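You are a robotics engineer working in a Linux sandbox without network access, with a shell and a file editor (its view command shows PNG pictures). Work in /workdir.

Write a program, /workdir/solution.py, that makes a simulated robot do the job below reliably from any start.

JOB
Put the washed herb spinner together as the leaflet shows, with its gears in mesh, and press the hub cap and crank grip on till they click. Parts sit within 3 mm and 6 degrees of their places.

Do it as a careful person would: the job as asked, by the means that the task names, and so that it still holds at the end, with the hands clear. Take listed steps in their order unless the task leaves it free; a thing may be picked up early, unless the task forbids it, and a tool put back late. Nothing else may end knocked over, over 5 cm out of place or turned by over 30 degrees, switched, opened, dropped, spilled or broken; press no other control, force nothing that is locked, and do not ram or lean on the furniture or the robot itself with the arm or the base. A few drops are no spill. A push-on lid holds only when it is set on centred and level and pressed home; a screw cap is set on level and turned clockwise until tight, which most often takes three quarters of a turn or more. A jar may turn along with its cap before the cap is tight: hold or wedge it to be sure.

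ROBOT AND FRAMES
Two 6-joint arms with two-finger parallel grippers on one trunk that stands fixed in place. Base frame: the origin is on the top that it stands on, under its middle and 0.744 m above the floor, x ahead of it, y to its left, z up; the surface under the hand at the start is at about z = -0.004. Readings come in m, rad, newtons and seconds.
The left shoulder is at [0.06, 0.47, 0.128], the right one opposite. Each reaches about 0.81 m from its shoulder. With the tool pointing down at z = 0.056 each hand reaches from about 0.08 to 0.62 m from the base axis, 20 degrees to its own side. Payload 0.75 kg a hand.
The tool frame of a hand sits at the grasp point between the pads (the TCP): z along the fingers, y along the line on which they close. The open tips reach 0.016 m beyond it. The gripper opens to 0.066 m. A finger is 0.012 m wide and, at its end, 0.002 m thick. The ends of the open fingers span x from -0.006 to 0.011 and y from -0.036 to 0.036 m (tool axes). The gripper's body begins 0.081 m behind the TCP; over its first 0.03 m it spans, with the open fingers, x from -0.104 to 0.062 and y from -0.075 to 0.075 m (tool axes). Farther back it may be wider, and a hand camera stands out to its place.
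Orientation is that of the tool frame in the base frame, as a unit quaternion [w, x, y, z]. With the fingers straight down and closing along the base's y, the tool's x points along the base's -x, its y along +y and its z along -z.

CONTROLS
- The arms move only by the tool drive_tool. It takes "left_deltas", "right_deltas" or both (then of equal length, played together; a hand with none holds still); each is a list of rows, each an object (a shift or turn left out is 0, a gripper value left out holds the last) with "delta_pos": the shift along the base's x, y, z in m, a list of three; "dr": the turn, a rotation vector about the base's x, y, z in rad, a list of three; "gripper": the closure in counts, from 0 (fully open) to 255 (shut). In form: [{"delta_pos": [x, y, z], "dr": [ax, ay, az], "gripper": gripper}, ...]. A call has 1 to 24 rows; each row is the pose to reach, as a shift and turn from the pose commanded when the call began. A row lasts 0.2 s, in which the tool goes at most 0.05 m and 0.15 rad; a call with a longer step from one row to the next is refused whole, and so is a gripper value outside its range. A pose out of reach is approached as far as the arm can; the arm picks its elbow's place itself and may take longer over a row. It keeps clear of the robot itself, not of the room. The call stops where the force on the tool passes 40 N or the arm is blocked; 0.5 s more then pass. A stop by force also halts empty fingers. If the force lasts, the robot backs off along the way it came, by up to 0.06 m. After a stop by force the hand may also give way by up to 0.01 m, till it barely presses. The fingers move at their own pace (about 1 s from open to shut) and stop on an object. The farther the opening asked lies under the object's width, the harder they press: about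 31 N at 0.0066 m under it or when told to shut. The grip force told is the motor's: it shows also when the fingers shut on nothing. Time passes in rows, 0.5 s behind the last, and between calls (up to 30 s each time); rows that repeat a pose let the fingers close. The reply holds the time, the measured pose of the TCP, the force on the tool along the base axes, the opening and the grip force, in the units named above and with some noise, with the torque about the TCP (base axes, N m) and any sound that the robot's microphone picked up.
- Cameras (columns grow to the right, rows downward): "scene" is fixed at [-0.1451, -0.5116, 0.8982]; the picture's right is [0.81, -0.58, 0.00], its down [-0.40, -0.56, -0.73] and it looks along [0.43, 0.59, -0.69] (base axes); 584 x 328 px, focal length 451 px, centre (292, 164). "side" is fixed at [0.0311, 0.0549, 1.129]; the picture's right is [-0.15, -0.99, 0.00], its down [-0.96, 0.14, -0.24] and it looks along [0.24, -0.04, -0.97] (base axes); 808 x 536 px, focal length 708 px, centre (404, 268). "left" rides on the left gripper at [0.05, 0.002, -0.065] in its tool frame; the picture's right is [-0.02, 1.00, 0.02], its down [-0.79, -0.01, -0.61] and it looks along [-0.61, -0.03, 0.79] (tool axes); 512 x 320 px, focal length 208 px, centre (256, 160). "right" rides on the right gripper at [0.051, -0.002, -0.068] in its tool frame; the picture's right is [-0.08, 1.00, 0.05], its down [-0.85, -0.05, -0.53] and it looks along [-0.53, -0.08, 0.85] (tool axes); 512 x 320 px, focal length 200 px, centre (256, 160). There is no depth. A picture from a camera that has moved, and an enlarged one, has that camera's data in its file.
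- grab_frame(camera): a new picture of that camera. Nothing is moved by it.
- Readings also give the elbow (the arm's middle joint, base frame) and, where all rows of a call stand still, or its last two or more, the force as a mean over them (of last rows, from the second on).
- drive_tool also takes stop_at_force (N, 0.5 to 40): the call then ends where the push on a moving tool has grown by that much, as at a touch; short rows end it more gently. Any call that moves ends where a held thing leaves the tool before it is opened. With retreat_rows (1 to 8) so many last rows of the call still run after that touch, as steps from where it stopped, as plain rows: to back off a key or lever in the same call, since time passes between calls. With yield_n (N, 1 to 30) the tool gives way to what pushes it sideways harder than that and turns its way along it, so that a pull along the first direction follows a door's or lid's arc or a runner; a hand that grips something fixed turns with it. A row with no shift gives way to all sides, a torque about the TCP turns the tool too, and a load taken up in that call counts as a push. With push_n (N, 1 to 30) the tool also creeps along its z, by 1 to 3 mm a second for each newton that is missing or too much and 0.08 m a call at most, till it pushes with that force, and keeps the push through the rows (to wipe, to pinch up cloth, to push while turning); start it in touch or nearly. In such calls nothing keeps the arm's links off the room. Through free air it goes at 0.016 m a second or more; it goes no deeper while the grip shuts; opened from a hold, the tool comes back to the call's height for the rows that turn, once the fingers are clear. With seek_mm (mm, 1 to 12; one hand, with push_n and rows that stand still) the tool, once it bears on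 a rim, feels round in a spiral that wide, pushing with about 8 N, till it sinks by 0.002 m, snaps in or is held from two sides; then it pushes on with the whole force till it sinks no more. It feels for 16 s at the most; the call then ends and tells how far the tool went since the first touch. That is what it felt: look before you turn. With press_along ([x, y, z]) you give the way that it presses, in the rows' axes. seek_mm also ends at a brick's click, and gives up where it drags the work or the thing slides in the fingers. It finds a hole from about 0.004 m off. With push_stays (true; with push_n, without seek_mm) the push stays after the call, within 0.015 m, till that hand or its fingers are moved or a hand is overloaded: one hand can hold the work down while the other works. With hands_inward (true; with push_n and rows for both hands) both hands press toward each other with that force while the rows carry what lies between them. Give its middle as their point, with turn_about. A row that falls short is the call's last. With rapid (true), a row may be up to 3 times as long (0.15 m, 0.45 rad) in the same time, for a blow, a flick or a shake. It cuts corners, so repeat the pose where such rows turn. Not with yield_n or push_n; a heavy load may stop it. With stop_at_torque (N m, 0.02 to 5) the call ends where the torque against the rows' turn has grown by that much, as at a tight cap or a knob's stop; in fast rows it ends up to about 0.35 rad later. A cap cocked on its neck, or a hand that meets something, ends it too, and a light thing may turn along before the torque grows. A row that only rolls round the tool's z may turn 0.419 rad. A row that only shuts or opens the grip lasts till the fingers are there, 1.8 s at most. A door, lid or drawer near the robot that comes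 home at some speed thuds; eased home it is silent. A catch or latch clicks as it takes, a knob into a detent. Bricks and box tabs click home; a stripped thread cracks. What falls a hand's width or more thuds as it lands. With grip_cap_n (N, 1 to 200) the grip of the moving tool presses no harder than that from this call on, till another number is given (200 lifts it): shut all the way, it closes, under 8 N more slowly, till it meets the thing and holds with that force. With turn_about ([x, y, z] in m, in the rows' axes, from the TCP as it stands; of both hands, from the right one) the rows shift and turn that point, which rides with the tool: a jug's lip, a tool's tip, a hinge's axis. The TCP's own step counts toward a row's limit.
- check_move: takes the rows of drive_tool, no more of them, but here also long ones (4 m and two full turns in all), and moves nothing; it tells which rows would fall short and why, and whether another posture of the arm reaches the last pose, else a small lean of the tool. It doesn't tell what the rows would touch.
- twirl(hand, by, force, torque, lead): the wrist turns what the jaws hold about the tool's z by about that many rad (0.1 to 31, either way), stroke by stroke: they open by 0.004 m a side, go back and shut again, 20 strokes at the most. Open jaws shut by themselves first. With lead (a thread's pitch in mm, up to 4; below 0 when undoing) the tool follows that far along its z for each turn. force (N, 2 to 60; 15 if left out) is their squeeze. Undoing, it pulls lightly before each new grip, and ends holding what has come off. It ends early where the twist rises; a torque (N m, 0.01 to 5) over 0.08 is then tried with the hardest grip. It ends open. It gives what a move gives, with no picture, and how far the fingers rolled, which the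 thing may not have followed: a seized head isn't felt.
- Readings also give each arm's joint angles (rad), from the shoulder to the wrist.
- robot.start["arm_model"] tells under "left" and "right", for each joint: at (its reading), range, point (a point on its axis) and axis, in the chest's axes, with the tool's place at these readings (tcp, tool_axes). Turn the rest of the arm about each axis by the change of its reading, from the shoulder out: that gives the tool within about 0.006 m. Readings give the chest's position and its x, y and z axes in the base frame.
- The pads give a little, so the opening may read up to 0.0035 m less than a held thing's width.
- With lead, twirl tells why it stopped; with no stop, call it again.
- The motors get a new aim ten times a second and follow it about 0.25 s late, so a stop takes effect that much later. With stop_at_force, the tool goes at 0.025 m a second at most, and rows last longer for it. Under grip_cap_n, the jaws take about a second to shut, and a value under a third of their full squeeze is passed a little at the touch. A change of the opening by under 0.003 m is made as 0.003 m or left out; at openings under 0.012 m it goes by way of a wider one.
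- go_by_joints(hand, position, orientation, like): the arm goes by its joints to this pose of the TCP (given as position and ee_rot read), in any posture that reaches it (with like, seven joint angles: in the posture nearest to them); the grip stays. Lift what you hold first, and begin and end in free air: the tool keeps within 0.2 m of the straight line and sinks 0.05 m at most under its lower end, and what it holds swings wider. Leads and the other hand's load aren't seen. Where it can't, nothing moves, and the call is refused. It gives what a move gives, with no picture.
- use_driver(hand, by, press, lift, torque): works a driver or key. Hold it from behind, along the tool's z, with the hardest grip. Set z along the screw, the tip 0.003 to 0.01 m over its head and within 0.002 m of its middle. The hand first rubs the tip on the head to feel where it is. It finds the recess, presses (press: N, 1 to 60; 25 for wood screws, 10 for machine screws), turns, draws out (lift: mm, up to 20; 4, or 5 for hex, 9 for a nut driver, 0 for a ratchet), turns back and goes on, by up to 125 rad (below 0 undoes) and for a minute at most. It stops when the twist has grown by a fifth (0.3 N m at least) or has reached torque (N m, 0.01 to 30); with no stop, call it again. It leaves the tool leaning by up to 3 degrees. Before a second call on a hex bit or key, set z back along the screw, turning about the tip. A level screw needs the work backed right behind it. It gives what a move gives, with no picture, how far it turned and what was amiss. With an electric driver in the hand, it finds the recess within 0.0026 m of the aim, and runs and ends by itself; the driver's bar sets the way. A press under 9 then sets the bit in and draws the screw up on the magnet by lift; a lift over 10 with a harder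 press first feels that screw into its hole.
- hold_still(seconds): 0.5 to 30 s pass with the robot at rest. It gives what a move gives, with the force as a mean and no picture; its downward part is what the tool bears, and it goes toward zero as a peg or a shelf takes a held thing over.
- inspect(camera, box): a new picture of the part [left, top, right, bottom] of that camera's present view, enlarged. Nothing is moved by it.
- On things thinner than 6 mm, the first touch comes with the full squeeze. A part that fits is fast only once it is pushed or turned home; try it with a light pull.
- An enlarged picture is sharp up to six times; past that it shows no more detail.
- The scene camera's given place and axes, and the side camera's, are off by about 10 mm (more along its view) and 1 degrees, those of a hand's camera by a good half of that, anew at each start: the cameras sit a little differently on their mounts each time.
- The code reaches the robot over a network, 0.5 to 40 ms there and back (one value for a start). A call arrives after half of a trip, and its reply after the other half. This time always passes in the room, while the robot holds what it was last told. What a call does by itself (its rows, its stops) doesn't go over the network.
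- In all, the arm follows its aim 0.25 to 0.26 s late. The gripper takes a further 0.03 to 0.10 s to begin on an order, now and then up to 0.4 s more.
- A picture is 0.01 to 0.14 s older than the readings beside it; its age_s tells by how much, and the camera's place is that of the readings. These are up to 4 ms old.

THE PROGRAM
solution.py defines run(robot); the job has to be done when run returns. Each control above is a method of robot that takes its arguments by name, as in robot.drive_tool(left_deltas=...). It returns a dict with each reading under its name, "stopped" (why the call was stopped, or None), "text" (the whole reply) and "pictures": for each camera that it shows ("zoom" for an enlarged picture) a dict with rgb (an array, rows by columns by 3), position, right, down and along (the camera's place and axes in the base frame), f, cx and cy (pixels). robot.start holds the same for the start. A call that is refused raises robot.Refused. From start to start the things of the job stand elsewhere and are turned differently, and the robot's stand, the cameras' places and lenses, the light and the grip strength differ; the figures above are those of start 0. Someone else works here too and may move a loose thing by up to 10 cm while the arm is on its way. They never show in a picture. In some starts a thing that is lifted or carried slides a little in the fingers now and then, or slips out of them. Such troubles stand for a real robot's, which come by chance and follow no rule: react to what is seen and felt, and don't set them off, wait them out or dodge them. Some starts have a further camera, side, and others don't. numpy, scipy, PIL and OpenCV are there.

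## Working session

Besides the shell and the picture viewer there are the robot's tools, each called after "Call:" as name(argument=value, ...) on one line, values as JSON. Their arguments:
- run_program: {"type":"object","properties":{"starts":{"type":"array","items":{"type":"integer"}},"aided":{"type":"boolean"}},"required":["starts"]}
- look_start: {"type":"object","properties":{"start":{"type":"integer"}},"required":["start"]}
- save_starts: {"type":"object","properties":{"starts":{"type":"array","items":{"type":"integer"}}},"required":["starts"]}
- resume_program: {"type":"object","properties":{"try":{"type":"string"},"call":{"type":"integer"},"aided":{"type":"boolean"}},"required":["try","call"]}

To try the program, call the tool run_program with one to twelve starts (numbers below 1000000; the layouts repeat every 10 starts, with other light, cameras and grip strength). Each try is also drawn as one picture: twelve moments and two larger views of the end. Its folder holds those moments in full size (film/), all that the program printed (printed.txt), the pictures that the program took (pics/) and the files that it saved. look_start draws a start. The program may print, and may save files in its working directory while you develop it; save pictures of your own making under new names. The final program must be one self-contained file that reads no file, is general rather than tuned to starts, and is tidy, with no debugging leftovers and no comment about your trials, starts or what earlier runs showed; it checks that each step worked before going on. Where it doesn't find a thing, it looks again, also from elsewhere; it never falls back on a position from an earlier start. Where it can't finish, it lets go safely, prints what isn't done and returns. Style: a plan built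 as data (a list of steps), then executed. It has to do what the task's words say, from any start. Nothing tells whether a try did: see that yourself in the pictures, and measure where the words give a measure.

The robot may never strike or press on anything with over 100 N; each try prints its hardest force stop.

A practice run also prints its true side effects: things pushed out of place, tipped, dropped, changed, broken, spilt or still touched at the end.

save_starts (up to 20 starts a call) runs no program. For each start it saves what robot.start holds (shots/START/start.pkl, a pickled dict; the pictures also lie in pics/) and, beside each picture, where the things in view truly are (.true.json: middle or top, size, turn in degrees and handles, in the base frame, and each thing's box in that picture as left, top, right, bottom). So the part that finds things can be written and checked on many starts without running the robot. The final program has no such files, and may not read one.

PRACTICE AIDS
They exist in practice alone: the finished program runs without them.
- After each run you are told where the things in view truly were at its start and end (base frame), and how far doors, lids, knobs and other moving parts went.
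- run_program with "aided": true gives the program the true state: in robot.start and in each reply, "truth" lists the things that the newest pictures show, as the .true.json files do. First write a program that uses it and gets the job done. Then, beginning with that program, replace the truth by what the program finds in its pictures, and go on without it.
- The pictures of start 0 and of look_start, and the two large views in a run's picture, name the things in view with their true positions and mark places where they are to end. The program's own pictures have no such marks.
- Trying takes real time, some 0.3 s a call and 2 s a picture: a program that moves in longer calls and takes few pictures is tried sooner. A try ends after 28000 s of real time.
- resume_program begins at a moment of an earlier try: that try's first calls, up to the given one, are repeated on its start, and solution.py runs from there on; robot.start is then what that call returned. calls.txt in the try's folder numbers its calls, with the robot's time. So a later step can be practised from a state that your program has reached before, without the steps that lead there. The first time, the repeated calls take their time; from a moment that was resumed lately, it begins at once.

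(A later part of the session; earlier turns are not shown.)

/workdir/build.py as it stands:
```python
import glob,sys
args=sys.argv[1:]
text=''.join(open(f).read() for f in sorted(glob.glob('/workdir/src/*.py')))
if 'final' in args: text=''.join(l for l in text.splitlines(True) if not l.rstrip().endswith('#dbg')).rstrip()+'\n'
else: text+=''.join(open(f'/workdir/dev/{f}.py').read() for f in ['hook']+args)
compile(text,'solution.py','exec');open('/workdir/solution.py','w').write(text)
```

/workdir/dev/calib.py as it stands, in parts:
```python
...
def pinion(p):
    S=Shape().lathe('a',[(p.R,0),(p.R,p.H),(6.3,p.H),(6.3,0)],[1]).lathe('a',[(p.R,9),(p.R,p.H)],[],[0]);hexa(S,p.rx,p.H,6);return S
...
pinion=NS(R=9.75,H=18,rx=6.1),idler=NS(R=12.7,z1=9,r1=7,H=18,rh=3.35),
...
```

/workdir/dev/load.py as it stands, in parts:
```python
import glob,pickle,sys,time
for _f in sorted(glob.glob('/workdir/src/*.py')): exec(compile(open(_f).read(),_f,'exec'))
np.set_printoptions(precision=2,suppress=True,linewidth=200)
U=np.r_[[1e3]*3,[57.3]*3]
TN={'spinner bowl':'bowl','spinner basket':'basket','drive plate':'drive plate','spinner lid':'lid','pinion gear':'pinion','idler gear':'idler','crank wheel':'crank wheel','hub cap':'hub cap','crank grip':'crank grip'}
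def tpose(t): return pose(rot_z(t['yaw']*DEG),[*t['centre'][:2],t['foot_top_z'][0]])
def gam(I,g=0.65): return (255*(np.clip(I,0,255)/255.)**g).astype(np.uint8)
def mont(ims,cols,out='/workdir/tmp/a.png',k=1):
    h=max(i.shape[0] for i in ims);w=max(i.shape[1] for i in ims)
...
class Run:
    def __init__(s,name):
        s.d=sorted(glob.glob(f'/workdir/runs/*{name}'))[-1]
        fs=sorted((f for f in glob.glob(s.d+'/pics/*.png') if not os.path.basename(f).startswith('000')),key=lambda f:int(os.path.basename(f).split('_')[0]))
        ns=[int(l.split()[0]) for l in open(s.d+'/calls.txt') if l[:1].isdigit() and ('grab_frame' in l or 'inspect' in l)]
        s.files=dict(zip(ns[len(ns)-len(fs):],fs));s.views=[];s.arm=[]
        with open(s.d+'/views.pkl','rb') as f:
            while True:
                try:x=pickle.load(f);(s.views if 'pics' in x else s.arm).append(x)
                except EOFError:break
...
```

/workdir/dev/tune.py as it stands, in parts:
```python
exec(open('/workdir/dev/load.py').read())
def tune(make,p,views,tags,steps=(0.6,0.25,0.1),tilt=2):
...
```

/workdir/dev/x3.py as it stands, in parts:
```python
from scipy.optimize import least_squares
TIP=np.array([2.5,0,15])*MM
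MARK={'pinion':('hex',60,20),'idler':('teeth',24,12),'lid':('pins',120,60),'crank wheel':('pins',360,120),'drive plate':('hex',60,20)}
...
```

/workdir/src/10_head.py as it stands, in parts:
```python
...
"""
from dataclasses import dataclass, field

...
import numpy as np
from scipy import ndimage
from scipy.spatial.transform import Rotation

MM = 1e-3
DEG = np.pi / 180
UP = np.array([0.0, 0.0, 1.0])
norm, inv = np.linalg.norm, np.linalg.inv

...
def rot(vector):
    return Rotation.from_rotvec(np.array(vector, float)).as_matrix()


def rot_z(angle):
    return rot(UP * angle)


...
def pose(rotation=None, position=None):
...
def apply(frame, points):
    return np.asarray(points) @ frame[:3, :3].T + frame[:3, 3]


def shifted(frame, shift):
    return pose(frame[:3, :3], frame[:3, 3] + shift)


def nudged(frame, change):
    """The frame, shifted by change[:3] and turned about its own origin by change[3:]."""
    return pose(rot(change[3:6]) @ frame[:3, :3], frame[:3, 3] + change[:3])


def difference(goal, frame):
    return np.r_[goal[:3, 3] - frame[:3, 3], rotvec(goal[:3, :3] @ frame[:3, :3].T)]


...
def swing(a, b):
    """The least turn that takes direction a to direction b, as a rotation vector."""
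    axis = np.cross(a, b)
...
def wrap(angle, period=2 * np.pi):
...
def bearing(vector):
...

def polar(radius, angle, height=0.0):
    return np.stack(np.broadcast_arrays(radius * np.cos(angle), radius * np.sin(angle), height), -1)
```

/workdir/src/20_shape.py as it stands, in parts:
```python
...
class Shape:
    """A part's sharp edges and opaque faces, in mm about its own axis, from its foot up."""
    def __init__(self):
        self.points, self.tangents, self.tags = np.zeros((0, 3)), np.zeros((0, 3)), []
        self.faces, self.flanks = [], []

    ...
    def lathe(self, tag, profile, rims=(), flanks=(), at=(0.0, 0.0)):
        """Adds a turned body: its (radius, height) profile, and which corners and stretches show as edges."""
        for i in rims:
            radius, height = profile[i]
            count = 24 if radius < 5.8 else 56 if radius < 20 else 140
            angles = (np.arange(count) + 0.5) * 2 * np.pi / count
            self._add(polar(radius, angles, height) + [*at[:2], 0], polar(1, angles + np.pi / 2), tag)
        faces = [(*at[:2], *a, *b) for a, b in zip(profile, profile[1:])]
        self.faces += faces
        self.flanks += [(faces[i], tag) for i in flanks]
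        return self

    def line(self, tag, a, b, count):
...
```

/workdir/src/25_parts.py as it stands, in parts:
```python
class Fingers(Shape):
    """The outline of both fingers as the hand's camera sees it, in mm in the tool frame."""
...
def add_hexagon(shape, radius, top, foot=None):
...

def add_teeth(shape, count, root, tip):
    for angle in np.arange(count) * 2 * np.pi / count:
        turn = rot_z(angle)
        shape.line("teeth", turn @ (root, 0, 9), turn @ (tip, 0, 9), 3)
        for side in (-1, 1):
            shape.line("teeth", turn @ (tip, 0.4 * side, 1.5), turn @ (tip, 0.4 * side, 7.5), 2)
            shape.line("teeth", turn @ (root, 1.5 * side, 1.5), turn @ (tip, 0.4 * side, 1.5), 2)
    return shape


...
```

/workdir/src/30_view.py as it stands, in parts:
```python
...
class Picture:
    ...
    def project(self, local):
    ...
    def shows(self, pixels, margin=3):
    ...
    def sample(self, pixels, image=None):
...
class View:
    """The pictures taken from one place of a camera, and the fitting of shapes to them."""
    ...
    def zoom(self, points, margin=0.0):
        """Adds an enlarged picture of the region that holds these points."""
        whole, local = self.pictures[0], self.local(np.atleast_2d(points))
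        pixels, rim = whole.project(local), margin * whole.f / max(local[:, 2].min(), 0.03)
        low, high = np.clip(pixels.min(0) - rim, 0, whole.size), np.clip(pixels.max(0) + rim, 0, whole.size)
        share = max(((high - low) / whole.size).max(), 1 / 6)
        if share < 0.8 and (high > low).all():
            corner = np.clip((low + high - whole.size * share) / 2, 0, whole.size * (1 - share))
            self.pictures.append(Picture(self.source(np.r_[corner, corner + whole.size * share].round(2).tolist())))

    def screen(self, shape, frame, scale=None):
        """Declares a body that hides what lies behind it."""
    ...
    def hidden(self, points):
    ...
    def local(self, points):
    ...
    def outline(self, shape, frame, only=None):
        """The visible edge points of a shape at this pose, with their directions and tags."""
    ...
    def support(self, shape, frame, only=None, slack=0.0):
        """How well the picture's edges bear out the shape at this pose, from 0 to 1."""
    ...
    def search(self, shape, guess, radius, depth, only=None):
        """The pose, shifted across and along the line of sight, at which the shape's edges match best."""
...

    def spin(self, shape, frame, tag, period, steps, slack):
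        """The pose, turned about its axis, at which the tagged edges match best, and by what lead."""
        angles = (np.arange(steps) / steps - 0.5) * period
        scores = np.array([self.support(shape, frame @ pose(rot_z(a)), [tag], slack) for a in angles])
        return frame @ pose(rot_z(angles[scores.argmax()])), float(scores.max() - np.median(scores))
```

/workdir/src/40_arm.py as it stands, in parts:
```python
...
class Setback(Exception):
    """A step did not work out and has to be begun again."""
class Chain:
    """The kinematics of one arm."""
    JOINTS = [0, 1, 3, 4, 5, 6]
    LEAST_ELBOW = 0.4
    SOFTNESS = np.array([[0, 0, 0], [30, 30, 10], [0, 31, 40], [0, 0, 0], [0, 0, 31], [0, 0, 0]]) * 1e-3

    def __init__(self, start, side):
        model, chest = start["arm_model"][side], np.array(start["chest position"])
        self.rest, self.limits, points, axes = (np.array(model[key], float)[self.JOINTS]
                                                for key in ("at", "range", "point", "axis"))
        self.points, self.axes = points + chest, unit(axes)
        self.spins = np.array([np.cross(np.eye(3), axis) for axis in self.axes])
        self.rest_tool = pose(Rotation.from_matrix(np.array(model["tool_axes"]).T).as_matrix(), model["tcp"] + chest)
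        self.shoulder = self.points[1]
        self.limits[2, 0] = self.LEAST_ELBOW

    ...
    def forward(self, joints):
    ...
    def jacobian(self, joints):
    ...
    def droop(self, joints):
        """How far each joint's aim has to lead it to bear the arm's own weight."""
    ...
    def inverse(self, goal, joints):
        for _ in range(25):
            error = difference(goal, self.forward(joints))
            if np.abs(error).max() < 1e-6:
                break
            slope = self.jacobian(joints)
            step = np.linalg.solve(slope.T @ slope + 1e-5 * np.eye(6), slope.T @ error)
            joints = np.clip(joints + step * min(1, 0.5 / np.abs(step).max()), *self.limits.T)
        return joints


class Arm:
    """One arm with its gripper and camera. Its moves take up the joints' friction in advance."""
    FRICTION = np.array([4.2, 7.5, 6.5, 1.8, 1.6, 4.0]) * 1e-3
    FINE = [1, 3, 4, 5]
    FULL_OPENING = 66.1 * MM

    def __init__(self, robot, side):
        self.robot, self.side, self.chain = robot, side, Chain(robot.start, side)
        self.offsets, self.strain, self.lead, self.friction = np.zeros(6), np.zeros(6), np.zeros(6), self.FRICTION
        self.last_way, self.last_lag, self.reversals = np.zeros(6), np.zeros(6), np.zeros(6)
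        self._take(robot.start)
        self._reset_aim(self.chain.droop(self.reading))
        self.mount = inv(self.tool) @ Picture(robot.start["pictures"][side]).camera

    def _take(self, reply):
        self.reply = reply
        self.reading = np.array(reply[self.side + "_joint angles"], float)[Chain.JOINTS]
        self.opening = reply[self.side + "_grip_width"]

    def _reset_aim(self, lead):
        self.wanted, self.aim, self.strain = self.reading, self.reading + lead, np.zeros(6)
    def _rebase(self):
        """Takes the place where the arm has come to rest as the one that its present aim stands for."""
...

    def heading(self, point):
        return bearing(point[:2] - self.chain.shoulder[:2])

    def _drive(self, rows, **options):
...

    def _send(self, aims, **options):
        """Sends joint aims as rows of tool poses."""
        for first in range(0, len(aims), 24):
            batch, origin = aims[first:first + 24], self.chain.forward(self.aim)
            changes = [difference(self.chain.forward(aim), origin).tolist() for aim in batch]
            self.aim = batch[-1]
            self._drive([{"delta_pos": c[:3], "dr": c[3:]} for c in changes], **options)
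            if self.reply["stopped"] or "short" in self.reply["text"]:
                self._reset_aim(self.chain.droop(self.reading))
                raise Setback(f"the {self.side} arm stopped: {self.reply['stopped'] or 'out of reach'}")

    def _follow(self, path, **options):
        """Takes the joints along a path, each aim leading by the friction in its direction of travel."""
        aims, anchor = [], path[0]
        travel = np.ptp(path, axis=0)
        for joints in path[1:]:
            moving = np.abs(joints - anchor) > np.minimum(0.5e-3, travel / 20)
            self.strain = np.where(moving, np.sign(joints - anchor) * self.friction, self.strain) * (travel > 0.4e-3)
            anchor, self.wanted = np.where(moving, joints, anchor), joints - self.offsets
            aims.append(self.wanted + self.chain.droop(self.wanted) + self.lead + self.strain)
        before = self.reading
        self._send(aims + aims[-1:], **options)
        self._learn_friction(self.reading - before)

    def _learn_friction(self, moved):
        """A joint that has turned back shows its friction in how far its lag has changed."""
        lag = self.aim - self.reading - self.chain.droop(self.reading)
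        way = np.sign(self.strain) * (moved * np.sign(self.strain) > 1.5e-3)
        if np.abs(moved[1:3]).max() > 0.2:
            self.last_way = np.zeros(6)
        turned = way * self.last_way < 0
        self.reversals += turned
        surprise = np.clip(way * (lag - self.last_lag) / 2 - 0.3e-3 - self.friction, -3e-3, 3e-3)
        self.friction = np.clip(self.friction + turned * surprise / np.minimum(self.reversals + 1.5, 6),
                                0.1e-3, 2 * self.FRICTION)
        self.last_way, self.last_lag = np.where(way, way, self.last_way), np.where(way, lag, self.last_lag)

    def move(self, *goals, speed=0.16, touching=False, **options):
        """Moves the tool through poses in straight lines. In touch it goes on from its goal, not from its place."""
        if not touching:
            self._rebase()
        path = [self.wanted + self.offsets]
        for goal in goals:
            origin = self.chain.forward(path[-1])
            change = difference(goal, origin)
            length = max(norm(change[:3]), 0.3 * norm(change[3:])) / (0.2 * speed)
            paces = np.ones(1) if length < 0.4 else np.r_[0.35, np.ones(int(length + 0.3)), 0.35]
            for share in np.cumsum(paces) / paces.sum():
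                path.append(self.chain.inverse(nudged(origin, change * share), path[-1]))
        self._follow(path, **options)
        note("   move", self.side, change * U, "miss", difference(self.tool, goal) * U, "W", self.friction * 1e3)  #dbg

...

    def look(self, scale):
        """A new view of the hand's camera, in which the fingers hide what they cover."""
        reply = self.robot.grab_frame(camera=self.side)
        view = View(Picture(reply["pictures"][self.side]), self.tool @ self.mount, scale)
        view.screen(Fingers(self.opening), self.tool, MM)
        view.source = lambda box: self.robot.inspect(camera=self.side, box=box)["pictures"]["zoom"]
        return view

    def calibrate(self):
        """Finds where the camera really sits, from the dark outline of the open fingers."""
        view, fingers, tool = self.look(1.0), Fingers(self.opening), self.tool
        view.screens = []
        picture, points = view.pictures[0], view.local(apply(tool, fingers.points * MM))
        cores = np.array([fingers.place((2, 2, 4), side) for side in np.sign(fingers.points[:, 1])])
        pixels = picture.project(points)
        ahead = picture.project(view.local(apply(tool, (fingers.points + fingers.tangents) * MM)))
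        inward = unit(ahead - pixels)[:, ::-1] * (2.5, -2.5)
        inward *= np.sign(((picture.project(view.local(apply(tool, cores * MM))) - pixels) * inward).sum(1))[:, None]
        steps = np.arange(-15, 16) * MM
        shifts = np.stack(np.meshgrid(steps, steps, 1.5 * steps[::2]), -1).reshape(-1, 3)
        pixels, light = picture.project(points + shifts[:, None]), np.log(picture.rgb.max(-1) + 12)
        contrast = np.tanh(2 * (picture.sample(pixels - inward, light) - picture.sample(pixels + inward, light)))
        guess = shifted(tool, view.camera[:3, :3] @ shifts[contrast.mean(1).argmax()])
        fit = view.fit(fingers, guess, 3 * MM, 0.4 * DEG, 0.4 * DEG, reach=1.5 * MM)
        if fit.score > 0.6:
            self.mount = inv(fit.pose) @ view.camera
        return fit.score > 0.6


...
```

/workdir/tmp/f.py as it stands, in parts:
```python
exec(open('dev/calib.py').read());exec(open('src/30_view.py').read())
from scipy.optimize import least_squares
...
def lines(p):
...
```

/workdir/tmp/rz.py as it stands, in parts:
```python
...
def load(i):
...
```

View /workdir/tmp/a.png

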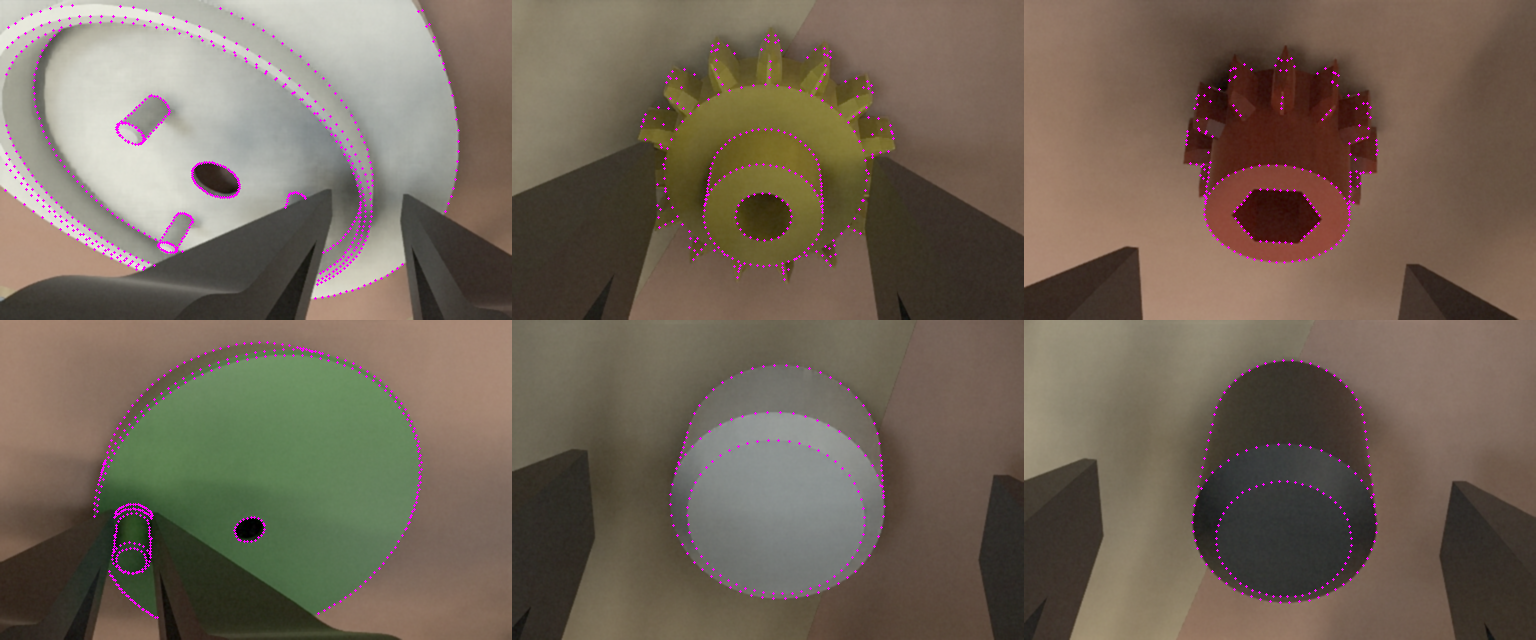

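```bash
cd /workdir && python - <<'E'
import re
def sub(f,a,b):
    s=open(f).read();assert a in s,(f,a);open(f,'w').write(s.replace(a,b,1))
f='src/10_head.py'
sub(f,'from scipy import ndimage\n','from scipy.optimize import least_squares\n')
sub(f,'def polar(','''def heading_of(tool):
    """The way that a hand faces: level, across its closing line, from its camera toward its fingers."""
    return bearing(tool[:3, 1]) - np.pi / 2


def facing(heading, lean=0.0):
    """The tool's axes with the fingers down, its camera looking along heading, and the tips leaning that way."""
    return rot_z(heading) @ rot((0, -lean, 0)) @ np.diag([-1.0, 1.0, -1.0])


def polar(''')
f='src/20_shape.py'
sub(f,'self.faces, self.flanks = [], []','self.faces, self.flanks, self.discs = [], [], []')
sub(f,'        self.faces += faces\n','        self.faces += faces\n        self.discs += [(*at[:2], height, radius) for radius, height in profile]\n')
f='src/25_parts.py'
s=open(f).read();s=s[:s.index('def add_teeth')]
s+='''def add_teeth(shape, count, root):
    tip = root + 3.85
    shape.discs.append((0, 0, 9, tip))
    for angle in np.arange(count) * 2 * np.pi / count:
        turn = rot_z(angle)
        shape.line("teeth", turn @ (root, 0, 9), turn @ (tip, 0, 9), 3)
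        for side in (-1, 1):
            shape.line("teeth", turn @ (tip, 0.4 * side, 1.2), turn @ (tip, 0.4 * side, 7.5), 2)
            shape.line("teeth", turn @ (root, 1.7 * side, 1.2), turn @ (tip, 0.4 * side, 1.2), 2)
    return shape


def lid_shape():
    shape = Shape().lathe("body", [(78.75, 0), (78.75, 12), (52.3, 12), (52.3, 24), (50.4, 24), (49, 22.4),
                                   (49, 12), (7.5, 12), (7.5, 9)], range(8))
    for angle in np.arange(3) * 120 * DEG:
        shape.lathe("pins", [(3, 12), (3, 26), (2, 27), (0, 27)], (0, 1), (0,), polar(PIN_CIRCLE, angle))
    return shape


@dataclass(frozen=True)
class Hold:
    """Where the fingertips take a part: how far off its axis, how high, how thick it is there, how wide they open."""
    radius: float
    height: float
    width: float
    opening: float


@dataclass(frozen=True)
class Mark:
    """The edges that show how a part is turned, the angle after which they repeat, and the step to seek them by."""
    tag: str
    period: float
    step: float = 2.0


@dataclass(frozen=True, eq=False)
class Kind:
    """What is known of a part beforehand, in mm and degrees at the nominal size."""
    shape: Shape
    tone: tuple  # weights of log red, green and blue that set it off from the table
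    rims: tuple  # (radius, height) of the circles that make its silhouette
    hold: Hold
    mark: Mark = None
    lean: float = 0.0  # how far the hand may lean while fitting it

    @property
    def radius(self):
        return self.rims[0][0]

    @property
    def large(self):
        return self.radius > 30


PIN_CIRCLE, CRANK_ARM = 27.0, 36.0
PINION_TEETH, IDLER_TEETH, RING_TEETH = 12, 15, 42
ROUND = ("body", "shaft")
STEEL, GREEN, WHITE, RED, YELLOW, BLACK = (-1, 0, 1), (-1, 1, 0), (0, 0, 1), (1, -1, 0), (0, 1, -1), (-0.5, -0.3, 0)

BOWL = Kind(
    Shape().lathe("body", [(64.6, 2), (74.77, 82), (71.66, 82), (62, 4), (0, 4)], (1, 2), (0,))
           .lathe("body", [(26, 4), (26, 9), (5, 9), (5, 14.5), (1.5, 18), (0, 18)], (1, 2, 3, 4), (2, 3)),
    STEEL, ((74.8, 82),), Hold(72.5, 69, 3, 26))
BASKET = Kind(
    Shape().lathe("body", [(54.8, 0), (63.75, 62), (60.7, 62), (51.9, 4), (5.5, 4), (5.5, 0)], range(5), (0,)),
    GREEN, ((63.8, 62), (54.8, 0)), Hold(61.6, 53, 3, 26), lean=15)
PLATE = Kind(
    add_hexagon(Shape().lathe("body", [(59, 0), (60, 6), (63.8, 6), (63.8, 9), (7, 9)], (2, 3))
                       .lathe("shaft", [(7, 9), (7, 21.4), (4.9, 21.4), (4.9, 37.7), (4, 39.1), (4, 54), (3, 55.2),
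                                        (0, 55.2)], (0, 1, 4, 5, 6), (0, 4)), 5.8, 37.7, 21.4),
    WHITE, ((63.8, 8),), Hold(0, 41, 8, 30), Mark("hex", 60), lean=15)
LID = Kind(lid_shape(), WHITE, ((78.8, 12), (78.8, 0)), Hold(50.65, 14, 3.3, 22), Mark("pins", 120), lean=40)
PINION = Kind(
    add_teeth(add_hexagon(Shape().lathe("body", [(9.78, 0), (9.78, 9), (9.78, 18), (6.3, 18), (6.3, 0)], (2,), (1,)),
                          6.1, 18), PINION_TEETH, 9.78),
    RED, ((12.5, 3), (9.8, 18)), Hold(0, 11, 19.6, 32), Mark("hex", 60))
IDLER = Kind(
    add_teeth(Shape().lathe("body", [(12.8, 0), (12.8, 9), (7, 9), (7, 18), (3.27, 18), (3.27, 0)],
                            (1, 2, 3, 4), (2,)), IDLER_TEETH, 12.8),
    YELLOW, ((15.5, 7),), Hold(0, 10.5, 14, 26), Mark("teeth", 24, 1.5))
WHEEL = Kind(
    Shape().lathe("body", [(48.3, 1.7), (48.3, 23), (47.35, 24.1), (4.45, 24.1), (4.45, 20)], range(4), (0,))
           .lathe("pins", [(6.5, 24.1), (6.5, 27), (5, 27), (5, 43), (4, 44), (0, 44)], range(5), (2,), (CRANK_ARM, 0)),
    GREEN, ((48.3, 24), (48.3, 2)), Hold(CRANK_ARM, 30, 10, 28), Mark("pins", 360, 3), lean=30)
CAP = Kind(Shape().lathe("body", [(11, 0), (11, 12), (9, 14), (0, 14)], range(3), (0,)),
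           WHITE, ((11, 13), (11, 0)), Hold(0, 3.5, 22, 38))
GRIP = Kind(Shape().lathe("body", [(10.45, 0), (10.45, 25), (7.5, 28), (0, 28)], range(3), (0,)),
            BLACK, ((10.5, 26), (10.5, 0)), Hold(0, 12, 21, 38))


'''
open(f,'w').write(s)
f='src/30_view.py'
s=open(f).read();s=s[:s.index('    def spin(')]
s+='''    def spin(self, shape, frame, mark):
        """The pose, turned about its axis, at which the marking edges match best."""
        turns = [frame @ pose(rot_z(a * DEG)) for a in np.arange(-mark.period / 2, mark.period / 2, mark.step)]
        slack = (0.5 if mark.tag == "pins" else 0.15) * MM
        return max(turns, key=lambda turned: self.support(shape, turned, [mark.tag], slack))

    def spots(self, kind, floor, count=4, cell=2.5 * MM):
        """Likely places of a part that stands at this height, by its colour against its surround: (clarity, foot)."""
        picture = self.pictures[0]
        grid = np.stack(np.meshgrid(*(np.arange(*span, cell) for span in WORK_AREA), [floor]), -1)[:, :, 0]
        tones = (np.log(picture.rgb + 10) @ kind.tone).astype(np.float32)
        angles, contrasts = np.arange(24) * np.pi / 12, []
        for radius, height in kind.rims:
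            points = grid + UP * height * self.scale
            pixels = picture.project(self.local(points))
            seen = picture.shows(pixels, 0)
            seen[seen] = ~self.hidden(points[seen])
            tone = cv2.blur(np.where(seen, picture.sample(pixels, tones), -1e4), (2, 2))
            tone[tone < -1e2] = np.nan
            inner, outer = (np.array([np.roll(tone, -np.round(step[1::-1]).astype(int), (0, 1))
                                      for step in polar((radius + side * (4.5 + radius / 25)) * self.scale / cell, angles)])
                            for side in (-1, 1))
            contrasts.append(np.nan_to_num(np.tanh((inner - outer) / 0.35)))
        clarity = cv2.GaussianBlur((np.max(contrasts, 0) + np.min(contrasts, 0) / 4).mean(0), (0, 0), 0.8)
        peaks = (clarity == cv2.dilate(clarity, np.ones((15, 15)))) & (clarity > 0.3)
        return sorted(zip(clarity[peaks].tolist(), grid[peaks]), key=lambda spot: -spot[0])[:count]


'''
open(f,'w').write(s)
sub('src/10_head.py','norm, inv =','WORK_AREA = (0.06, 0.66), (-0.36, 0.68)\nnorm, inv =')
E
cat > tmp/s.py <<'E'
exec(open('dev/load.py').read())
KN=dict(zip(TN.values(),(BOWL,BASKET,PLATE,LID,PINION,IDLER,WHEEL,CAP,GRIP)))
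res={k:([],[]) for k in KN};t0=time.time();n=0
for d in ['014_start20','014_start25']+[f'009_start{s}' for s in range(20,30)]:
    st,log,_=pickle.load(open(f'runs/{d}/log.pkl','rb'));T=[t for t in st['truth'] if t['name'] in TN];best={}
    for l in log:
        tool=Chain(st,l.get('side','left')).forward(l['q'])
        v=View(Picture(l['pic']),tool@l['mount'],0.98);v.screen(Fingers(l['w']),tool,MM);n+=1
        for k,K in KN.items():
            for c,p in v.spots(K,-0.004):
                ds=[norm(p[:2]-t['centre'][:2]) for t in T];i=min((i for i,t in enumerate(T) if TN[t['name']]==k),key=lambda i:ds[i])
                if ds[i]<0.02+0.15*norm(p[:2]-v.camera[:2,3])+0.02: best[i]=max(best.get(i,0),c)
                elif not any(ds[j]<T[j]['size'][0]/2+0.03 and T[j]['size'][0]>0.06 for j in range(len(T))) and p[0]<0.56: res[k][1].append((round(c,2),d[-2:],*p[:2].round(2).tolist()))
    for i,t in enumerate(T):res[TN[t['name']]][0].append(round(best.get(i,0),2))
for k,(a,b) in res.items():print(k,sorted(a)[:12],'\n   false',len(b),sorted(b)[::-1][:5])
print((time.time()-t0)/n)
E
python tmp/s.py
```

```text
bowl [0.8, 0.81, 0.83, 0.86, 0.88, 0.91, 0.97, 0.99, 1.0, 1.04, 1.21, 1.21] 
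   false 128 [(0.62, '25', 0.37, -0.2), (0.61, '20', 0.38, -0.18), (0.61, '20', 0.27, -0.11), (0.6, '25', 0.4, -0.22), (0.6, '20', 0.4, -0.18)]
basket [0, 0.48, 0.62, 0.81, 0.93, 0.95, 0.96, 1.02, 1.07, 1.08, 1.08, 1.12] 
   false 39 [(0.76, '25', 0.22, -0.12), (0.56, '25', 0.47, 0.5), (0.51, '29', 0.34, 0.5), (0.51, '24', 0.44, 0.57), (0.5, '29', 0.44, 0.59)]
drive plate [0.52, 0.63, 0.79, 0.94, 1.16, 1.16, 1.18, 1.19, 1.2, 1.21, 1.23, 1.24] 
   false 81 [(0.77, '20', 0.28, 0.55), (0.71, '26', 0.53, 0.57), (0.7, '21', 0.47, 0.62), (0.68, '22', 0.55, 0.51), (0.66, '22', 0.55, 0.53)]
lid [0.98, 1.0, 1.03, 1.06, 1.08, 1.09, 1.1, 1.14, 1.15, 1.15, 1.17, 1.18] 
   false 107 [(0.6, '25', 0.55, 0.56), (0.6, '20', 0.5, 0.63), (0.6, '20', 0.06, 0.31), (0.59, '29', 0.52, -0.26), (0.59, '23', 0.45, 0.53)]
pinion [0.69, 1.0, 1.05, 1.06, 1.11, 1.12, 1.12, 1.12, 1.13, 1.16, 1.16, 1.17] 
   false 119 [(0.89, '25', 0.55, 0.65), (0.82, '29', 0.37, 0.65), (0.81, '29', 0.34, 0.65), (0.75, '20', 0.48, 0.61), (0.73, '21', 0.4, 0.62)]
idler [0, 0.83, 0.84, 0.87, 0.87, 0.99, 1.08, 1.09, 1.09, 1.1, 1.12, 1.12] 
   false 102 [(0.97, '25', 0.48, 0.59), (0.93, '25', 0.48, 0.56), (0.9, '28', 0.4, 0.65), (0.87, '22', 0.35, -0.3), (0.8, '22', 0.37, -0.34)]
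crank wheel [0.9, 0.97, 1.01, 1.06, 1.09, 1.11, 1.12, 1.14, 1.14, 1.14, 1.17, 1.17] 
   false 63 [(0.58, '25', 0.42, 0.51), (0.54, '28', 0.38, 0.45), (0.54, '25', 0.56, 0.59), (0.54, '24', 0.41, 0.57), (0.51, '28', 0.29, 0.46)]
hub cap [0, 0.88, 0.91, 0.98, 1.06, 1.1, 1.13, 1.15, 1.17, 1.17, 1.21, 1.21] 
   false 119 [(0.97, '20', 0.26, 0.56), (0.97, '20', 0.21, 0.66), (0.96, '20', 0.44, 0.54), (0.95, '20', 0.45, 0.54), (0.94, '21', 0.45, 0.54)]
crank grip [0, 0.83, 0.89, 1.03, 1.04, 1.06, 1.08, 1.08, 1.09, 1.09, 1.1, 1.1] 
   false 147 [(0.99, '29', 0.41, 0.62), (0.99, '29', 0.26, 0.06), (0.97, '28', 0.5, 0.65), (0.97, '25', 0.46, 0.65), (0.97, '23', 0.37, -0.32)]
0.34955252210299176
```

```bash
cd /workdir && python - <<'E'
def sub(f,a,b):
    s=open(f).read();assert a in s,(f,a);open(f,'w').write(s.replace(a,b,1))
open('dev/ed.py','w').write('''import glob
def sub(a,b):
    hits=[f for f in sorted(glob.glob('/workdir/src/*.py')) if a in open(f).read()];assert len(hits)==1,(hits,a)
    s=open(hits[0]).read();assert s.count(a)==1,('twice',a);open(hits[0],'w').write(s.replace(a,b))
def span(a,z,b):
    hits=[f for f in sorted(glob.glob('/workdir/src/*.py')) if a in open(f).read()];assert len(hits)==1,(hits,a)
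    s=open(hits[0]).read();assert s.count(a)==1,('twice',a);i=s.index(a);j=s.index(z,i+1) if z else len(s);open(hits[0],'w').write(s[:i]+b+s[j:])
''')
exec(open('dev/ed.py').read())
s=open('src/40_arm.py').read();open('src/40_arm.py','w').write(s[:s.index('def facing(')])
sub('''    LEAST_ELBOW = 0.4
''','''    LEAST_ELBOW, MOST_STRETCH, MOST_BEND = 0.4, 0.592, 2.08
    STIFFNESS = np.array([43.0, 265.0, 227.0, 78.0, 37.0, 10.0])
''')
sub('''        self.shoulder = self.points[1]
''','''        self.shoulder, elbow, wrist = self.points[[1, 2, 4]]
        self.span = norm(elbow - self.shoulder) + norm(wrist - elbow)
        self.hand = norm(self.rest_tool[:3, 3] - wrist)
''')
sub('''*self.limits.T)
        return joints
''','''*self.limits.T)
        return joints

    def posture(self, tool):
        """How far the wrist is from the shoulder at this pose, how far it is bent, and how far it is twisted."""
        wrist = tool[:3, 3] - self.hand * tool[:3, 2] - self.shoulder
        stretch = norm(wrist)
        slope = np.arcsin(wrist[2] / stretch) - np.arccos(min(stretch / self.span, 1))
        forearm = polar(np.cos(slope), bearing(wrist), np.sin(slope))
        return stretch, np.arccos(forearm @ tool[:3, 2]), wrap(heading_of(tool) - bearing(wrist))

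    def within_reach(self, tool):
        """The pose, drawn in toward the shoulder as far as it takes to reach it."""
        inward = -polar(MM, bearing(tool[:3, 3] - self.shoulder))
        for _ in range(250):
            stretch, bend, _ = self.posture(tool)
            if stretch < self.MOST_STRETCH and bend < self.MOST_BEND:
                break
            tool = shifted(tool, inward)
        return tool
''')
sub('''        self._take(robot.start)
''','''        self.clicked = False
        self._take(robot.start)
''')
sub('''_grip_width"]
''','''_grip_width"]
        self.clicked |= re.search(r"heard.*(snap|click)", reply.get("text") or "") is not None
''')
sub('from dataclasses import','import re\nfrom dataclasses import')
span('    def _send(','    def _learn_friction','''    def _send(self, aims):
        """Sends joint aims as rows of tool poses, split where a step is too long for one row."""
        rows = [self.aim]
        for aim in aims:
            step = difference(self.chain.forward(aim), self.chain.forward(rows[-1]))
            count = int(max(norm(step[:3]) / 0.044, norm(step[3:]) / 0.135)) + 1
            rows += list(np.linspace(rows[-1], aim, count + 1)[1:])
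        for first in range(1, len(rows), 24):
            batch, origin = rows[first:first + 24], self.chain.forward(self.aim)
            changes = [difference(self.chain.forward(aim), origin).tolist() for aim in batch]
            self._drive([{"delta_pos": change[:3], "dr": change[3:]} for change in changes])
            self.aim = batch[-1]
            if self.reply["stopped"] or "short" in self.reply["text"]:
                self._reset_aim(self.chain.droop(self.reading))
                raise Setback(f"the {self.side} arm stopped ({self.reply['stopped'] or 'out of reach'})")

    def _follow(self, path):
        """Takes the joints along a path, each aim leading by the friction in its direction of travel."""
        aims, anchor = [self.aim], path[0]
        travel = np.ptp(path, axis=0)
        for joints in path[1:]:
            moving = np.abs(joints - anchor) > np.minimum(0.5e-3, travel / 20)
            self.strain = np.where(moving, np.sign(joints - anchor) * self.friction, self.strain) * (travel > 0.4e-3)
            anchor, self.wanted = np.where(moving, joints, anchor), joints - self.offsets
            aims.append(self.wanted + self.chain.droop(self.wanted) + self.lead + self.strain)
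        before, last = self.reading, aims[-1]
        # The motors ignore a tiny step, unless it comes together with a roll of the wrist.
        if norm(difference(self.chain.forward(last), self.chain.forward(aims[-2]))[:3]) < 2.5 * MM:
            aims[-1:] = last + self.NUDGE, last
        self._send(aims[1:] + [last])
        self._learn_friction(self.reading - before)

''')
sub('''    FINE = [1, 3, 4, 5]
''','''    NUDGE = np.array([0, 0, 0, 0, 0, 0.04])
    FINE = [1, 3, 4, 5]
''')
sub('''        if norm(difference(self.chain.forward(last), self.chain.forward(aims[-2]))[:3]) < 2.5 * MM:''','''        if not touching and norm(difference(self.chain.forward(last), self.chain.forward(self.aim))[:3]) < 2 * MM:''')
sub('def _follow(self, path):','def _follow(self, path, touching):')
sub('''        self._learn_friction(self.reading - before)
''','''        if touching:
            self.last_way = np.zeros(6)
        else:
            self._learn_friction(self.reading - before)
''')
span('    def move(self','    def look(','''    def move(self, *goals, speed=0.16, touching=False):
        """Moves the tool through poses in straight lines. In touch it goes on from its goal, not from its place."""
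        if not touching:
            self._rebase()
        path, origin = [self.wanted + self.offsets], self.goal
        for goal in goals:
            change = difference(goal, origin)
            length = max(norm(change[:3]), 0.3 * norm(change[3:])) / (0.2 * speed)
            paces = np.ones(1) if length < 0.4 else np.r_[0.35, np.ones(int(length + 0.3)), 0.35]
            for share in np.cumsum(paces) / paces.sum():
                path.append(self.chain.inverse(self.chain.within_reach(nudged(origin, change * share)), path[-1]))
            origin = goal
        self._follow(path, touching)
        note("   move", self.side, change * U, "miss", difference(self.tool, goal) * U, "W", self.friction * 1e3)  #dbg

    def travel(self, goal, height):
        """Goes to a pose by way of this height, turning the way round that keeps the wrist from winding up."""
        here = self.tool
        up, over = (shifted(end, UP * max(0.0, height - end[2, 3])) for end in (here, goal))
        turn = self.chain.posture(over)[2] - self.chain.posture(up)[2]
        turn += wrap(self.heading(over[:3, 3]) - self.heading(up[:3, 3]))
        halfway = [pose(rot_z(turn / 2) @ up[:3, :3], (up[:3, 3] + over[:3, 3]) / 2)] * bool(abs(turn) > 2.2)
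        self.move(*[up] * bool(height > here[2, 3]), *halfway, *[over] * bool(height > goal[2, 3]), goal)

    def trim(self, point, shift, spin=0.0, touching=False):
        """Shifts a point of the tool finely. The waist and the elbow, whose steps are coarse, stay still."""
        if not touching:
            self._rebase()
        joints, step = self.wanted + self.offsets, np.zeros(6)
        slope = self.chain.jacobian(joints)[:, self.FINE]
        at_point = slope[:3] + np.cross(slope[3:].T, point - self.tool[:3, 3]).T
        step[self.FINE] = np.linalg.solve(np.vstack([at_point, slope[5]]), np.r_[shift, spin])
        rows = int(max(norm(shift) / (4 * MM), abs(spin) / (4 * DEG))) + 1
        self._follow(np.linspace(joints, joints + step, rows + 1), touching)
        note("   trim", np.array(shift) / MM, spin / DEG, "miss", difference(self.tool, self.goal)[:3] / MM)  #dbg

    def bear_down(self, newtons):
        """Adds a straight downward push, by leading each soft joint with its share of the load."""
        joints = self.wanted + self.offsets
        step = -newtons * self.chain.jacobian(self.joints)[2] / Chain.STIFFNESS
        self._follow(np.linspace(joints, joints + step, int(abs(newtons) / 4) + 2), touching=True)
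        note("   bear", newtons, "miss", difference(self.tool, self.goal)[:3] / MM, "F", self.reply[self.side + "_wrist_force"])  #dbg

    def relax(self):
        """Takes the push off whatever the hand bears on."""
        self.move(self.tool, speed=0.04, touching=True)

    def grip(self, opening):
        counts = int(np.clip(round(255 * (1 - opening / self.FULL_OPENING)), 0, 255))
        self._drive([{"gripper": counts}] * 2)

''')
sub('''    def heading(self, point):''','''    @property
    def held_up(self):
        """How far something keeps the tool above its goal."""
        return self.tool[2, 3] - self.goal[2, 3]

    def heading(self, point):''')
E
cat > src/50_scene.py <<'E'
# ---------------------------------------------------------------- what lies where

@dataclass(eq=False)
class Part:
    name: str
    kind: Kind
    pose: np.ndarray = None  # of the middle of its foot, or None while it isn't found
    hand: np.ndarray = None  # its pose in the tool frame, while it is held
    seated: bool = False

    @property
    def place(self):
        return self.pose[:3, 3]

    @property
    def yaw(self):
        return bearing(self.pose[:3, 0])


class Scene:
    """The poses of the parts, their common size, and the height of the table."""
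    LOOKOUTS = (0.35, 0.29), (0.35, 0.42), (0.35, 0.55), (0.35, 0.16), (0.32, 0.07)
    MORE_LOOKOUTS = (0.24, 0.08), (0.42, 0.19), (0.25, 0.27), (0.44, 0.35), (0.28, 0.48), (0.44, 0.50), (0.36, 0.64)
    CALIBRATION_POSTS = (0.0, 0.0, 0.24), (-0.01, 0.06, 0.165), (-0.01, -0.06, 0.165), (0.01, 0.0, 0.125)
    LEAST_SCORE = 0.3

    def __init__(self, kinds):
        self.parts = {name: Part(name, kind) for name, kind in kinds.items()}
        self.scale, self.table = 1.0, 0.0

    @property
    def unit(self):
        """The length of a nominal millimetre."""
        return self.scale * MM

    def others(self, part=None):
        return [other for other in self.parts.values() if other is not part and other.pose is not None]

    def columns(self, parts):
        """Upright cylinders that cover these parts: x, y, top and radius of each."""
        columns = [np.zeros((0, 4))]
        for part in parts:
            discs = np.array(part.kind.shape.discs) * self.unit
            tops = apply(part.pose, discs[:, :3]) + UP * discs[:, 3:] * norm(part.pose[:2, 2])
            columns.append(np.c_[tops, discs[:, 3]])
        return np.vstack(columns)

    def match(self, view, kind, guess, doubt, tilt, depth=4 * MM, turned=False):
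        """The best fit of a kind of part within doubt of a guess."""
        shape, starts = kind.shape, [guess]
        view.zoom(view.outline(shape, guess)[0], doubt + 3 * MM)
        if doubt > 8 * MM:
            starts.append(view.search(shape, guess, doubt, 2.5 * depth, ROUND))
        starts.append(view.search(shape, starts[-1], 5 * MM, depth, ROUND))
        reach = (5 if kind.large else 2) * MM
        fits = [view.fit(shape, start, (4 * MM, 4 * MM, depth), tilt, only=ROUND, reach=reach) for start in starts]
        best = max(fits, key=lambda fit: fit.score * np.sqrt(fit.count))
        if kind.mark and best.score > self.LEAST_SCORE / 2:
            sought = turned or not kind.large
            start = view.spin(shape, best.pose, kind.mark) if sought else best.pose
            marked = view.fit(shape, start, MM, tilt, (3 if sought else 0.8) * DEG, reach=1.1 * MM)
            best.pose, best.scores = marked.pose, marked.scores
        return best

    def measure(self, view, part, doubt, tilt=2 * DEG, **options):
        """Measures a part anew in a view. It has to be within doubt of where it was."""
        view.screens = view.screens[:1]
        for other in self.others(part):
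            if norm(other.place - part.place) < 0.16:
                view.screen(other.kind.shape, other.pose)
        fit = self.match(view, part.kind, part.pose, doubt, tilt, **options)
        note_fit(view, part, fit)  #dbg
        if fit.score < self.LEAST_SCORE:
            fit = self.match(view, part.kind, part.pose, doubt + 15 * MM, 8 * DEG, turned=True)
            note_fit(view, part, fit)  #dbg
        if fit.score < self.LEAST_SCORE:
            raise Setback(f"the {part.name} is not where it should be")
        part.pose = fit.pose

    def measure_held(self, view, arm, part, **options):
        part.pose = arm.tool @ part.hand
        self.measure(view, part, 2 * MM, **options)
        part.hand = inv(arm.tool) @ part.pose

    def measure_stack(self, view, part, doubt):
        """Measures a seated part, and moves the other seated parts along with it."""
        before = part.pose
        self.measure(view, part, doubt)
        for other in self.others(part):
            if other.seated:
                other.pose = part.pose @ inv(before) @ other.pose

    def _overlaps(self, kind, place, other_kind, other_place):
        return norm((place - other_place)[:2]) < (kind.radius + other_kind.radius - 10) * self.unit

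    def _sort_out(self, sightings, parts):
        """Gives each part the best sighting of its kind that overlaps no better one."""
        chosen = {}
        for kind, fit in sorted(sightings, key=lambda sighting: (not sighting[0].large, -sighting[1].score)):
            free = [part for part in parts if part.kind is kind and part not in chosen]
            if free and not any(self._overlaps(kind, fit.pose[:3, 3], part.kind, taken.pose[:3, 3])
                                for part, taken in chosen.items()):
                chosen[free[0]] = fit
        return chosen

    def survey(self, arm, parts, tilt=1.5 * DEG, depth=1.5 * MM):
        """Looks the table over from one lookout after another, until these parts are found."""
        for part in parts:
            part.pose = None
        sightings, chosen = [], {}
        for lookout in self.LOOKOUTS + self.MORE_LOOKOUTS:
            arm.travel(pose(facing(-np.pi / 2), (*lookout, 0.25)), 0.2)
            arm.calibrate()
            view = arm.look(self.scale)
            for other in self.others():
                view.screen(other.kind.shape, other.pose)
            for kind in sorted({part.kind for part in parts}, key=lambda kind: -kind.radius):
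                for clarity, place in view.spots(kind, self.table):
                    sure = {part: fit for part, fit in chosen.items() if fit.score > 0.45}
                    taken = [(p.kind, f.pose[:3, 3]) for p, f in sure.items()] + [(p.kind, p.place) for p in self.others()]
                    if (clarity < 0.6 or norm((place - view.camera[:3, 3])[:2]) > (0.3 if lookout[1] > 0.1 else 0.45)
                            or any(self._overlaps(kind, place, *other) for other in taken)):
                        continue
                    view.pictures = view.pictures[:1]
                    fit = self.match(view, kind, pose(None, place), 10 * MM, tilt, depth, turned=True)
                    note_spot(view, kind, clarity, fit)  #dbg
                    if fit.score > self.LEAST_SCORE:
                        sightings.append((kind, fit))
                        chosen = self._sort_out(sightings, parts)
            if sum(fit.score > 0.45 for fit in chosen.values()) == len(parts):
                break
        for part, fit in chosen.items():
            part.pose = pose(rot_z(bearing(fit.pose[:3, 0])), fit.pose[:3, 3])

    def calibrate(self, arm, part, known):
        """Finds an arm's joint offsets from views of a large part; unless that is known, also its place and size."""
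        place, sights = part.place.copy(), []
        for post in self.CALIBRATION_POSTS:
            position = place + rot_z(arm.heading(place)) @ post
            arm.travel(pose(facing(arm.heading(position)), position), 0.16)
            arm.calibrate()
            view = arm.look(self.scale)
            self.measure(view, part, 35 * MM, tilt=4 * DEG)
            sights.append((arm.reading, inv(view.camera) @ part.pose))
        slope = arm.chain.jacobian(arm.reading)[:3]

        def misfits(x):
            seen = np.array([arm.chain.forward(reading + x[:6] * DEG) @ arm.mount @ pose(local[:3, :3], local[:3, 3] * x[6])
                             for reading, local in sights])
            return np.c_[(seen[:, :3, 3] - x[7:]) / (0.55 * MM), seen[:, :2, 2] / (0.2 * DEG)].ravel()

        def residuals(x):
            return np.r_[misfits(x), x[:6] / (1, 0.5, 0.7, 3, 3, 3), slope @ x[:6] * DEG / (2 * MM),
                         known * (x[6] - 1) / 0.002, known * (x[7:] - place) / (1.5 * MM)]

        x = least_squares(residuals, np.r_[np.zeros(6), 1, place], x_scale="jac").x
        note("CALIB", arm.side, x[:6], self.scale * x[6] * 100, x[7:] / MM, np.abs(misfits(x)).max())  #dbg
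        if np.abs(misfits(x)).max() > 6:
            raise Setback(f"the views of the {part.name} do not agree")
        arm.offsets, part.pose = x[:6] * DEG, pose(rot_z(part.yaw), x[7:])
        if not known:
            self.scale, self.table = self.scale * x[6], x[9]


E
cat > src/60_plan.py <<'E'
# ---------------------------------------------------------------- choosing grasps

TIP = np.array([2.5, 0.0, 15.0]) * MM


def hand_hull(opening):
    """Points on the fingers, camera, body and wrist of a hand, in the tool frame."""
    half, points = opening / MM / 2, []
    for rise in np.r_[0:96:8]:
        width = 1 + 0.45 * rise if rise < 52 else 43
        points += product((-2.4 - 0.37 * rise, 7.4 + 0.2 * rise), (-half - width, -half, half, half + width), [rise])
    points += product((40, 72), (-23, 0, 23), (66, 82))
    points += product(np.linspace(-104, 62, 9), np.linspace(-75, 75, 8), (96, 126))
    points += product((-42, 0, 42), (-42, 0, 42), (155, 185, 215))
    return (np.array(points) * (1, 1, -1)) * MM + UP * TIP[2]


@dataclass
class Grasp:
    """A way to take a part: the hand's heading and lean and, for a rim, the side of the part that it takes."""
    arm: Arm
    heading: float
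    lean: float
    side: int
    cost: float = np.inf

    def tool(self, part, unit):
        hold, axes = part.kind.hold, facing(self.heading, self.lean)
        around = part.yaw if part.kind is WHEEL else self.heading + self.side * np.pi / 2
        spot = polar(hold.radius, around - part.yaw, hold.height + 5 * np.sin(self.lean))
        return pose(axes, apply(part.pose, spot * unit) - axes @ TIP)


class Planner:
    """Rates poses of a hand by its reach and by the room around it."""
    HEADINGS = np.arange(-180, 180, 15) * DEG
    LEANS = 0, 15, 30, 40
    STRANGERS_HEIGHT = 0.125

    def __init__(self, scene):
        """Whatever lies beyond the outermost parts is taken to be somebody else's ground."""
        self.scene = scene
        x, y, _, radius = scene.columns(scene.others()).T
        self.back, self.right, self.left = (x + radius).max(), (y - radius).min(), (y + radius).max()

    def cost(self, arm, tool, hull, columns):
        stretch, bend, twist = arm.chain.posture(tool)
        if not (0.17 < stretch < Chain.MOST_STRETCH - 4 * MM and 0.3 < bend < Chain.MOST_BEND and abs(twist) < 2.6):
            return np.inf
        points = apply(tool, hull)
        aside = norm(points[:, None, :2] - columns[:, :2], axis=-1) - columns[:, 3]
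        gap = np.maximum(aside, points[:, 2:] - columns[:, 2]).min(initial=1.0)
        if gap < MM:
            return np.inf
        x, y, z = (points - UP * self.scene.table).T
        beyond = np.max([self.right - y, y - self.left, x - self.back - 0.4 * z, 0.09 - np.hypot(x, y)], 0)
        trespass = (beyond.clip(0) * (self.STRANGERS_HEIGHT - z).clip(0)).max()
        return (0.25 * abs(twist) + (max(0, stretch - 0.55) / 0.016) ** 2 + (max(0, 0.016 - gap) / 0.005) ** 2
                + trespass / 0.0015)

    def grasp(self, part, arms, most_lean, lean_cost):
        """The best grasp of a part that these arms have."""
        hull, columns = hand_hull(part.kind.hold.opening * MM), self.scene.columns(self.scene.others(part))
        columns = columns[norm(columns[:, :2] - part.place[:2], axis=1) > columns[:, 3] + 2 * MM]
        leans = [lean * DEG for lean in self.LEANS if lean <= most_lean]
        grasps = [Grasp(*way) for way in product(arms, self.HEADINGS, leans, (1, -1)[:1 + part.kind.large])]
        for grasp in grasps:
            grasp.cost = self.cost(grasp.arm, grasp.tool(part, self.scene.unit), hull, columns) + lean_cost * grasp.lean
            if part.kind is WHEEL:
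                ahead = np.cos(grasp.heading - part.yaw)
                grasp.cost += ahead ** 2 if ahead > -0.3 else np.inf
        return min(grasps, key=lambda grasp: grasp.cost)

    def delivery(self, arm, part, foot, axis=UP):
        """The best pose of the hand in which the held part stands on this spot, and its cost."""
        hull = hand_hull(arm.opening + 10 * MM)
        columns = self.scene.columns(self.scene.others(part))
        upright = rot(swing(part.pose[:3, 2], axis)) @ part.pose[:3, :3]
        tools = [pose(rot(axis * turn) @ upright, foot) @ inv(part.hand) for turn in self.HEADINGS]
        costs = [self.cost(arm, tool, hull, columns)
                 + (max(0, norm((tool[:3, 3] - arm.chain.shoulder)[:2]) - 0.46) / 0.04) ** 2 * (arm.side == "left")
                 for tool in tools]
        return tools[np.argmin(costs)], min(costs)

    def free_spot(self, arm, part, fitter):
        """The pose in which a hand sets its part down on a free spot that is handy for the fitting arm."""
        spots = np.array(list(product(np.arange(0.16, 0.48, 0.02), np.arange(-0.04, 0.44, 0.02), [self.scene.table])))
        x, y, top, radius = self.scene.columns(self.scene.others(part)).T
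        gaps = np.hypot(spots[:, :1] - x, spots[:, 1:2] - y) - radius - part.kind.radius * self.scene.unit
        crowding = ((0.03 + 0.6 * top - gaps).clip(0).max(1) / 0.02) ** 2
        far = sum(((norm((spots - each.chain.shoulder)[:, :2], axis=1) - reach).clip(0) / 0.025) ** 2
                  for each, reach in ((fitter, 0.47), (arm, 0.56)))
        costs = np.where(gaps.min(1) > 5 * MM, crowding + far + norm(spots - part.place, axis=1), np.inf)
        choices = [(*self.delivery(arm, part, spots[i]), costs[i]) for i in np.argsort(costs)[:25]]
        tool, *costs = min(choices, key=lambda choice: choice[1] + choice[2])
        if np.isinf(sum(costs)):
            raise Setback(f"there is no room to set the {part.name} down")
        return tool


E
cat > src/70_job.py <<'E'
# ---------------------------------------------------------------- the plan

def onto_hexagon(part, shaft, _):
    """The turn that brings the pinion's bore in line with the shaft."""
    return wrap(shaft.yaw - part.yaw, 60 * DEG)


def between_teeth(part, pinion, toward):
    """The turn that brings an idler's teeth between the pinion's; toward is its pin's bearing from the pinion."""
    yaw = toward + np.pi + (np.pi - (pinion.yaw - toward) * PINION_TEETH) / IDLER_TEETH
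    return wrap(yaw - part.yaw, 2 * np.pi / IDLER_TEETH)


@dataclass(frozen=True)
class Step:
    """Fits one part. Lengths are in mm."""
    part: str
    kind: Kind
    base: str  # the seated part by which its place is found
    seat: tuple  # where its foot ends, in the frame of the base
    gates: tuple  # (height over the seat, tolerance) of each place at which it has to thread in
    mate: str = None  # the part to which its turn is matched,
    phase: object = None  # and the rule for that
    drop: float = 0.0  # how far over its seat it is let go, for want of room for the fingers
    clicks: bool = False


PLAN = [
    Step("basket", BASKET, "bowl", (0, 0, 9), ((75, 2.5), (12, 1.5)), drop=6),
    Step("drive plate", PLATE, "bowl", (0, 0, 65), ((19, 2.5), (6, 0.8))),
    Step("lid", LID, "bowl", (0, 0, 76), ((42, 1.5), (7, 0.7))),
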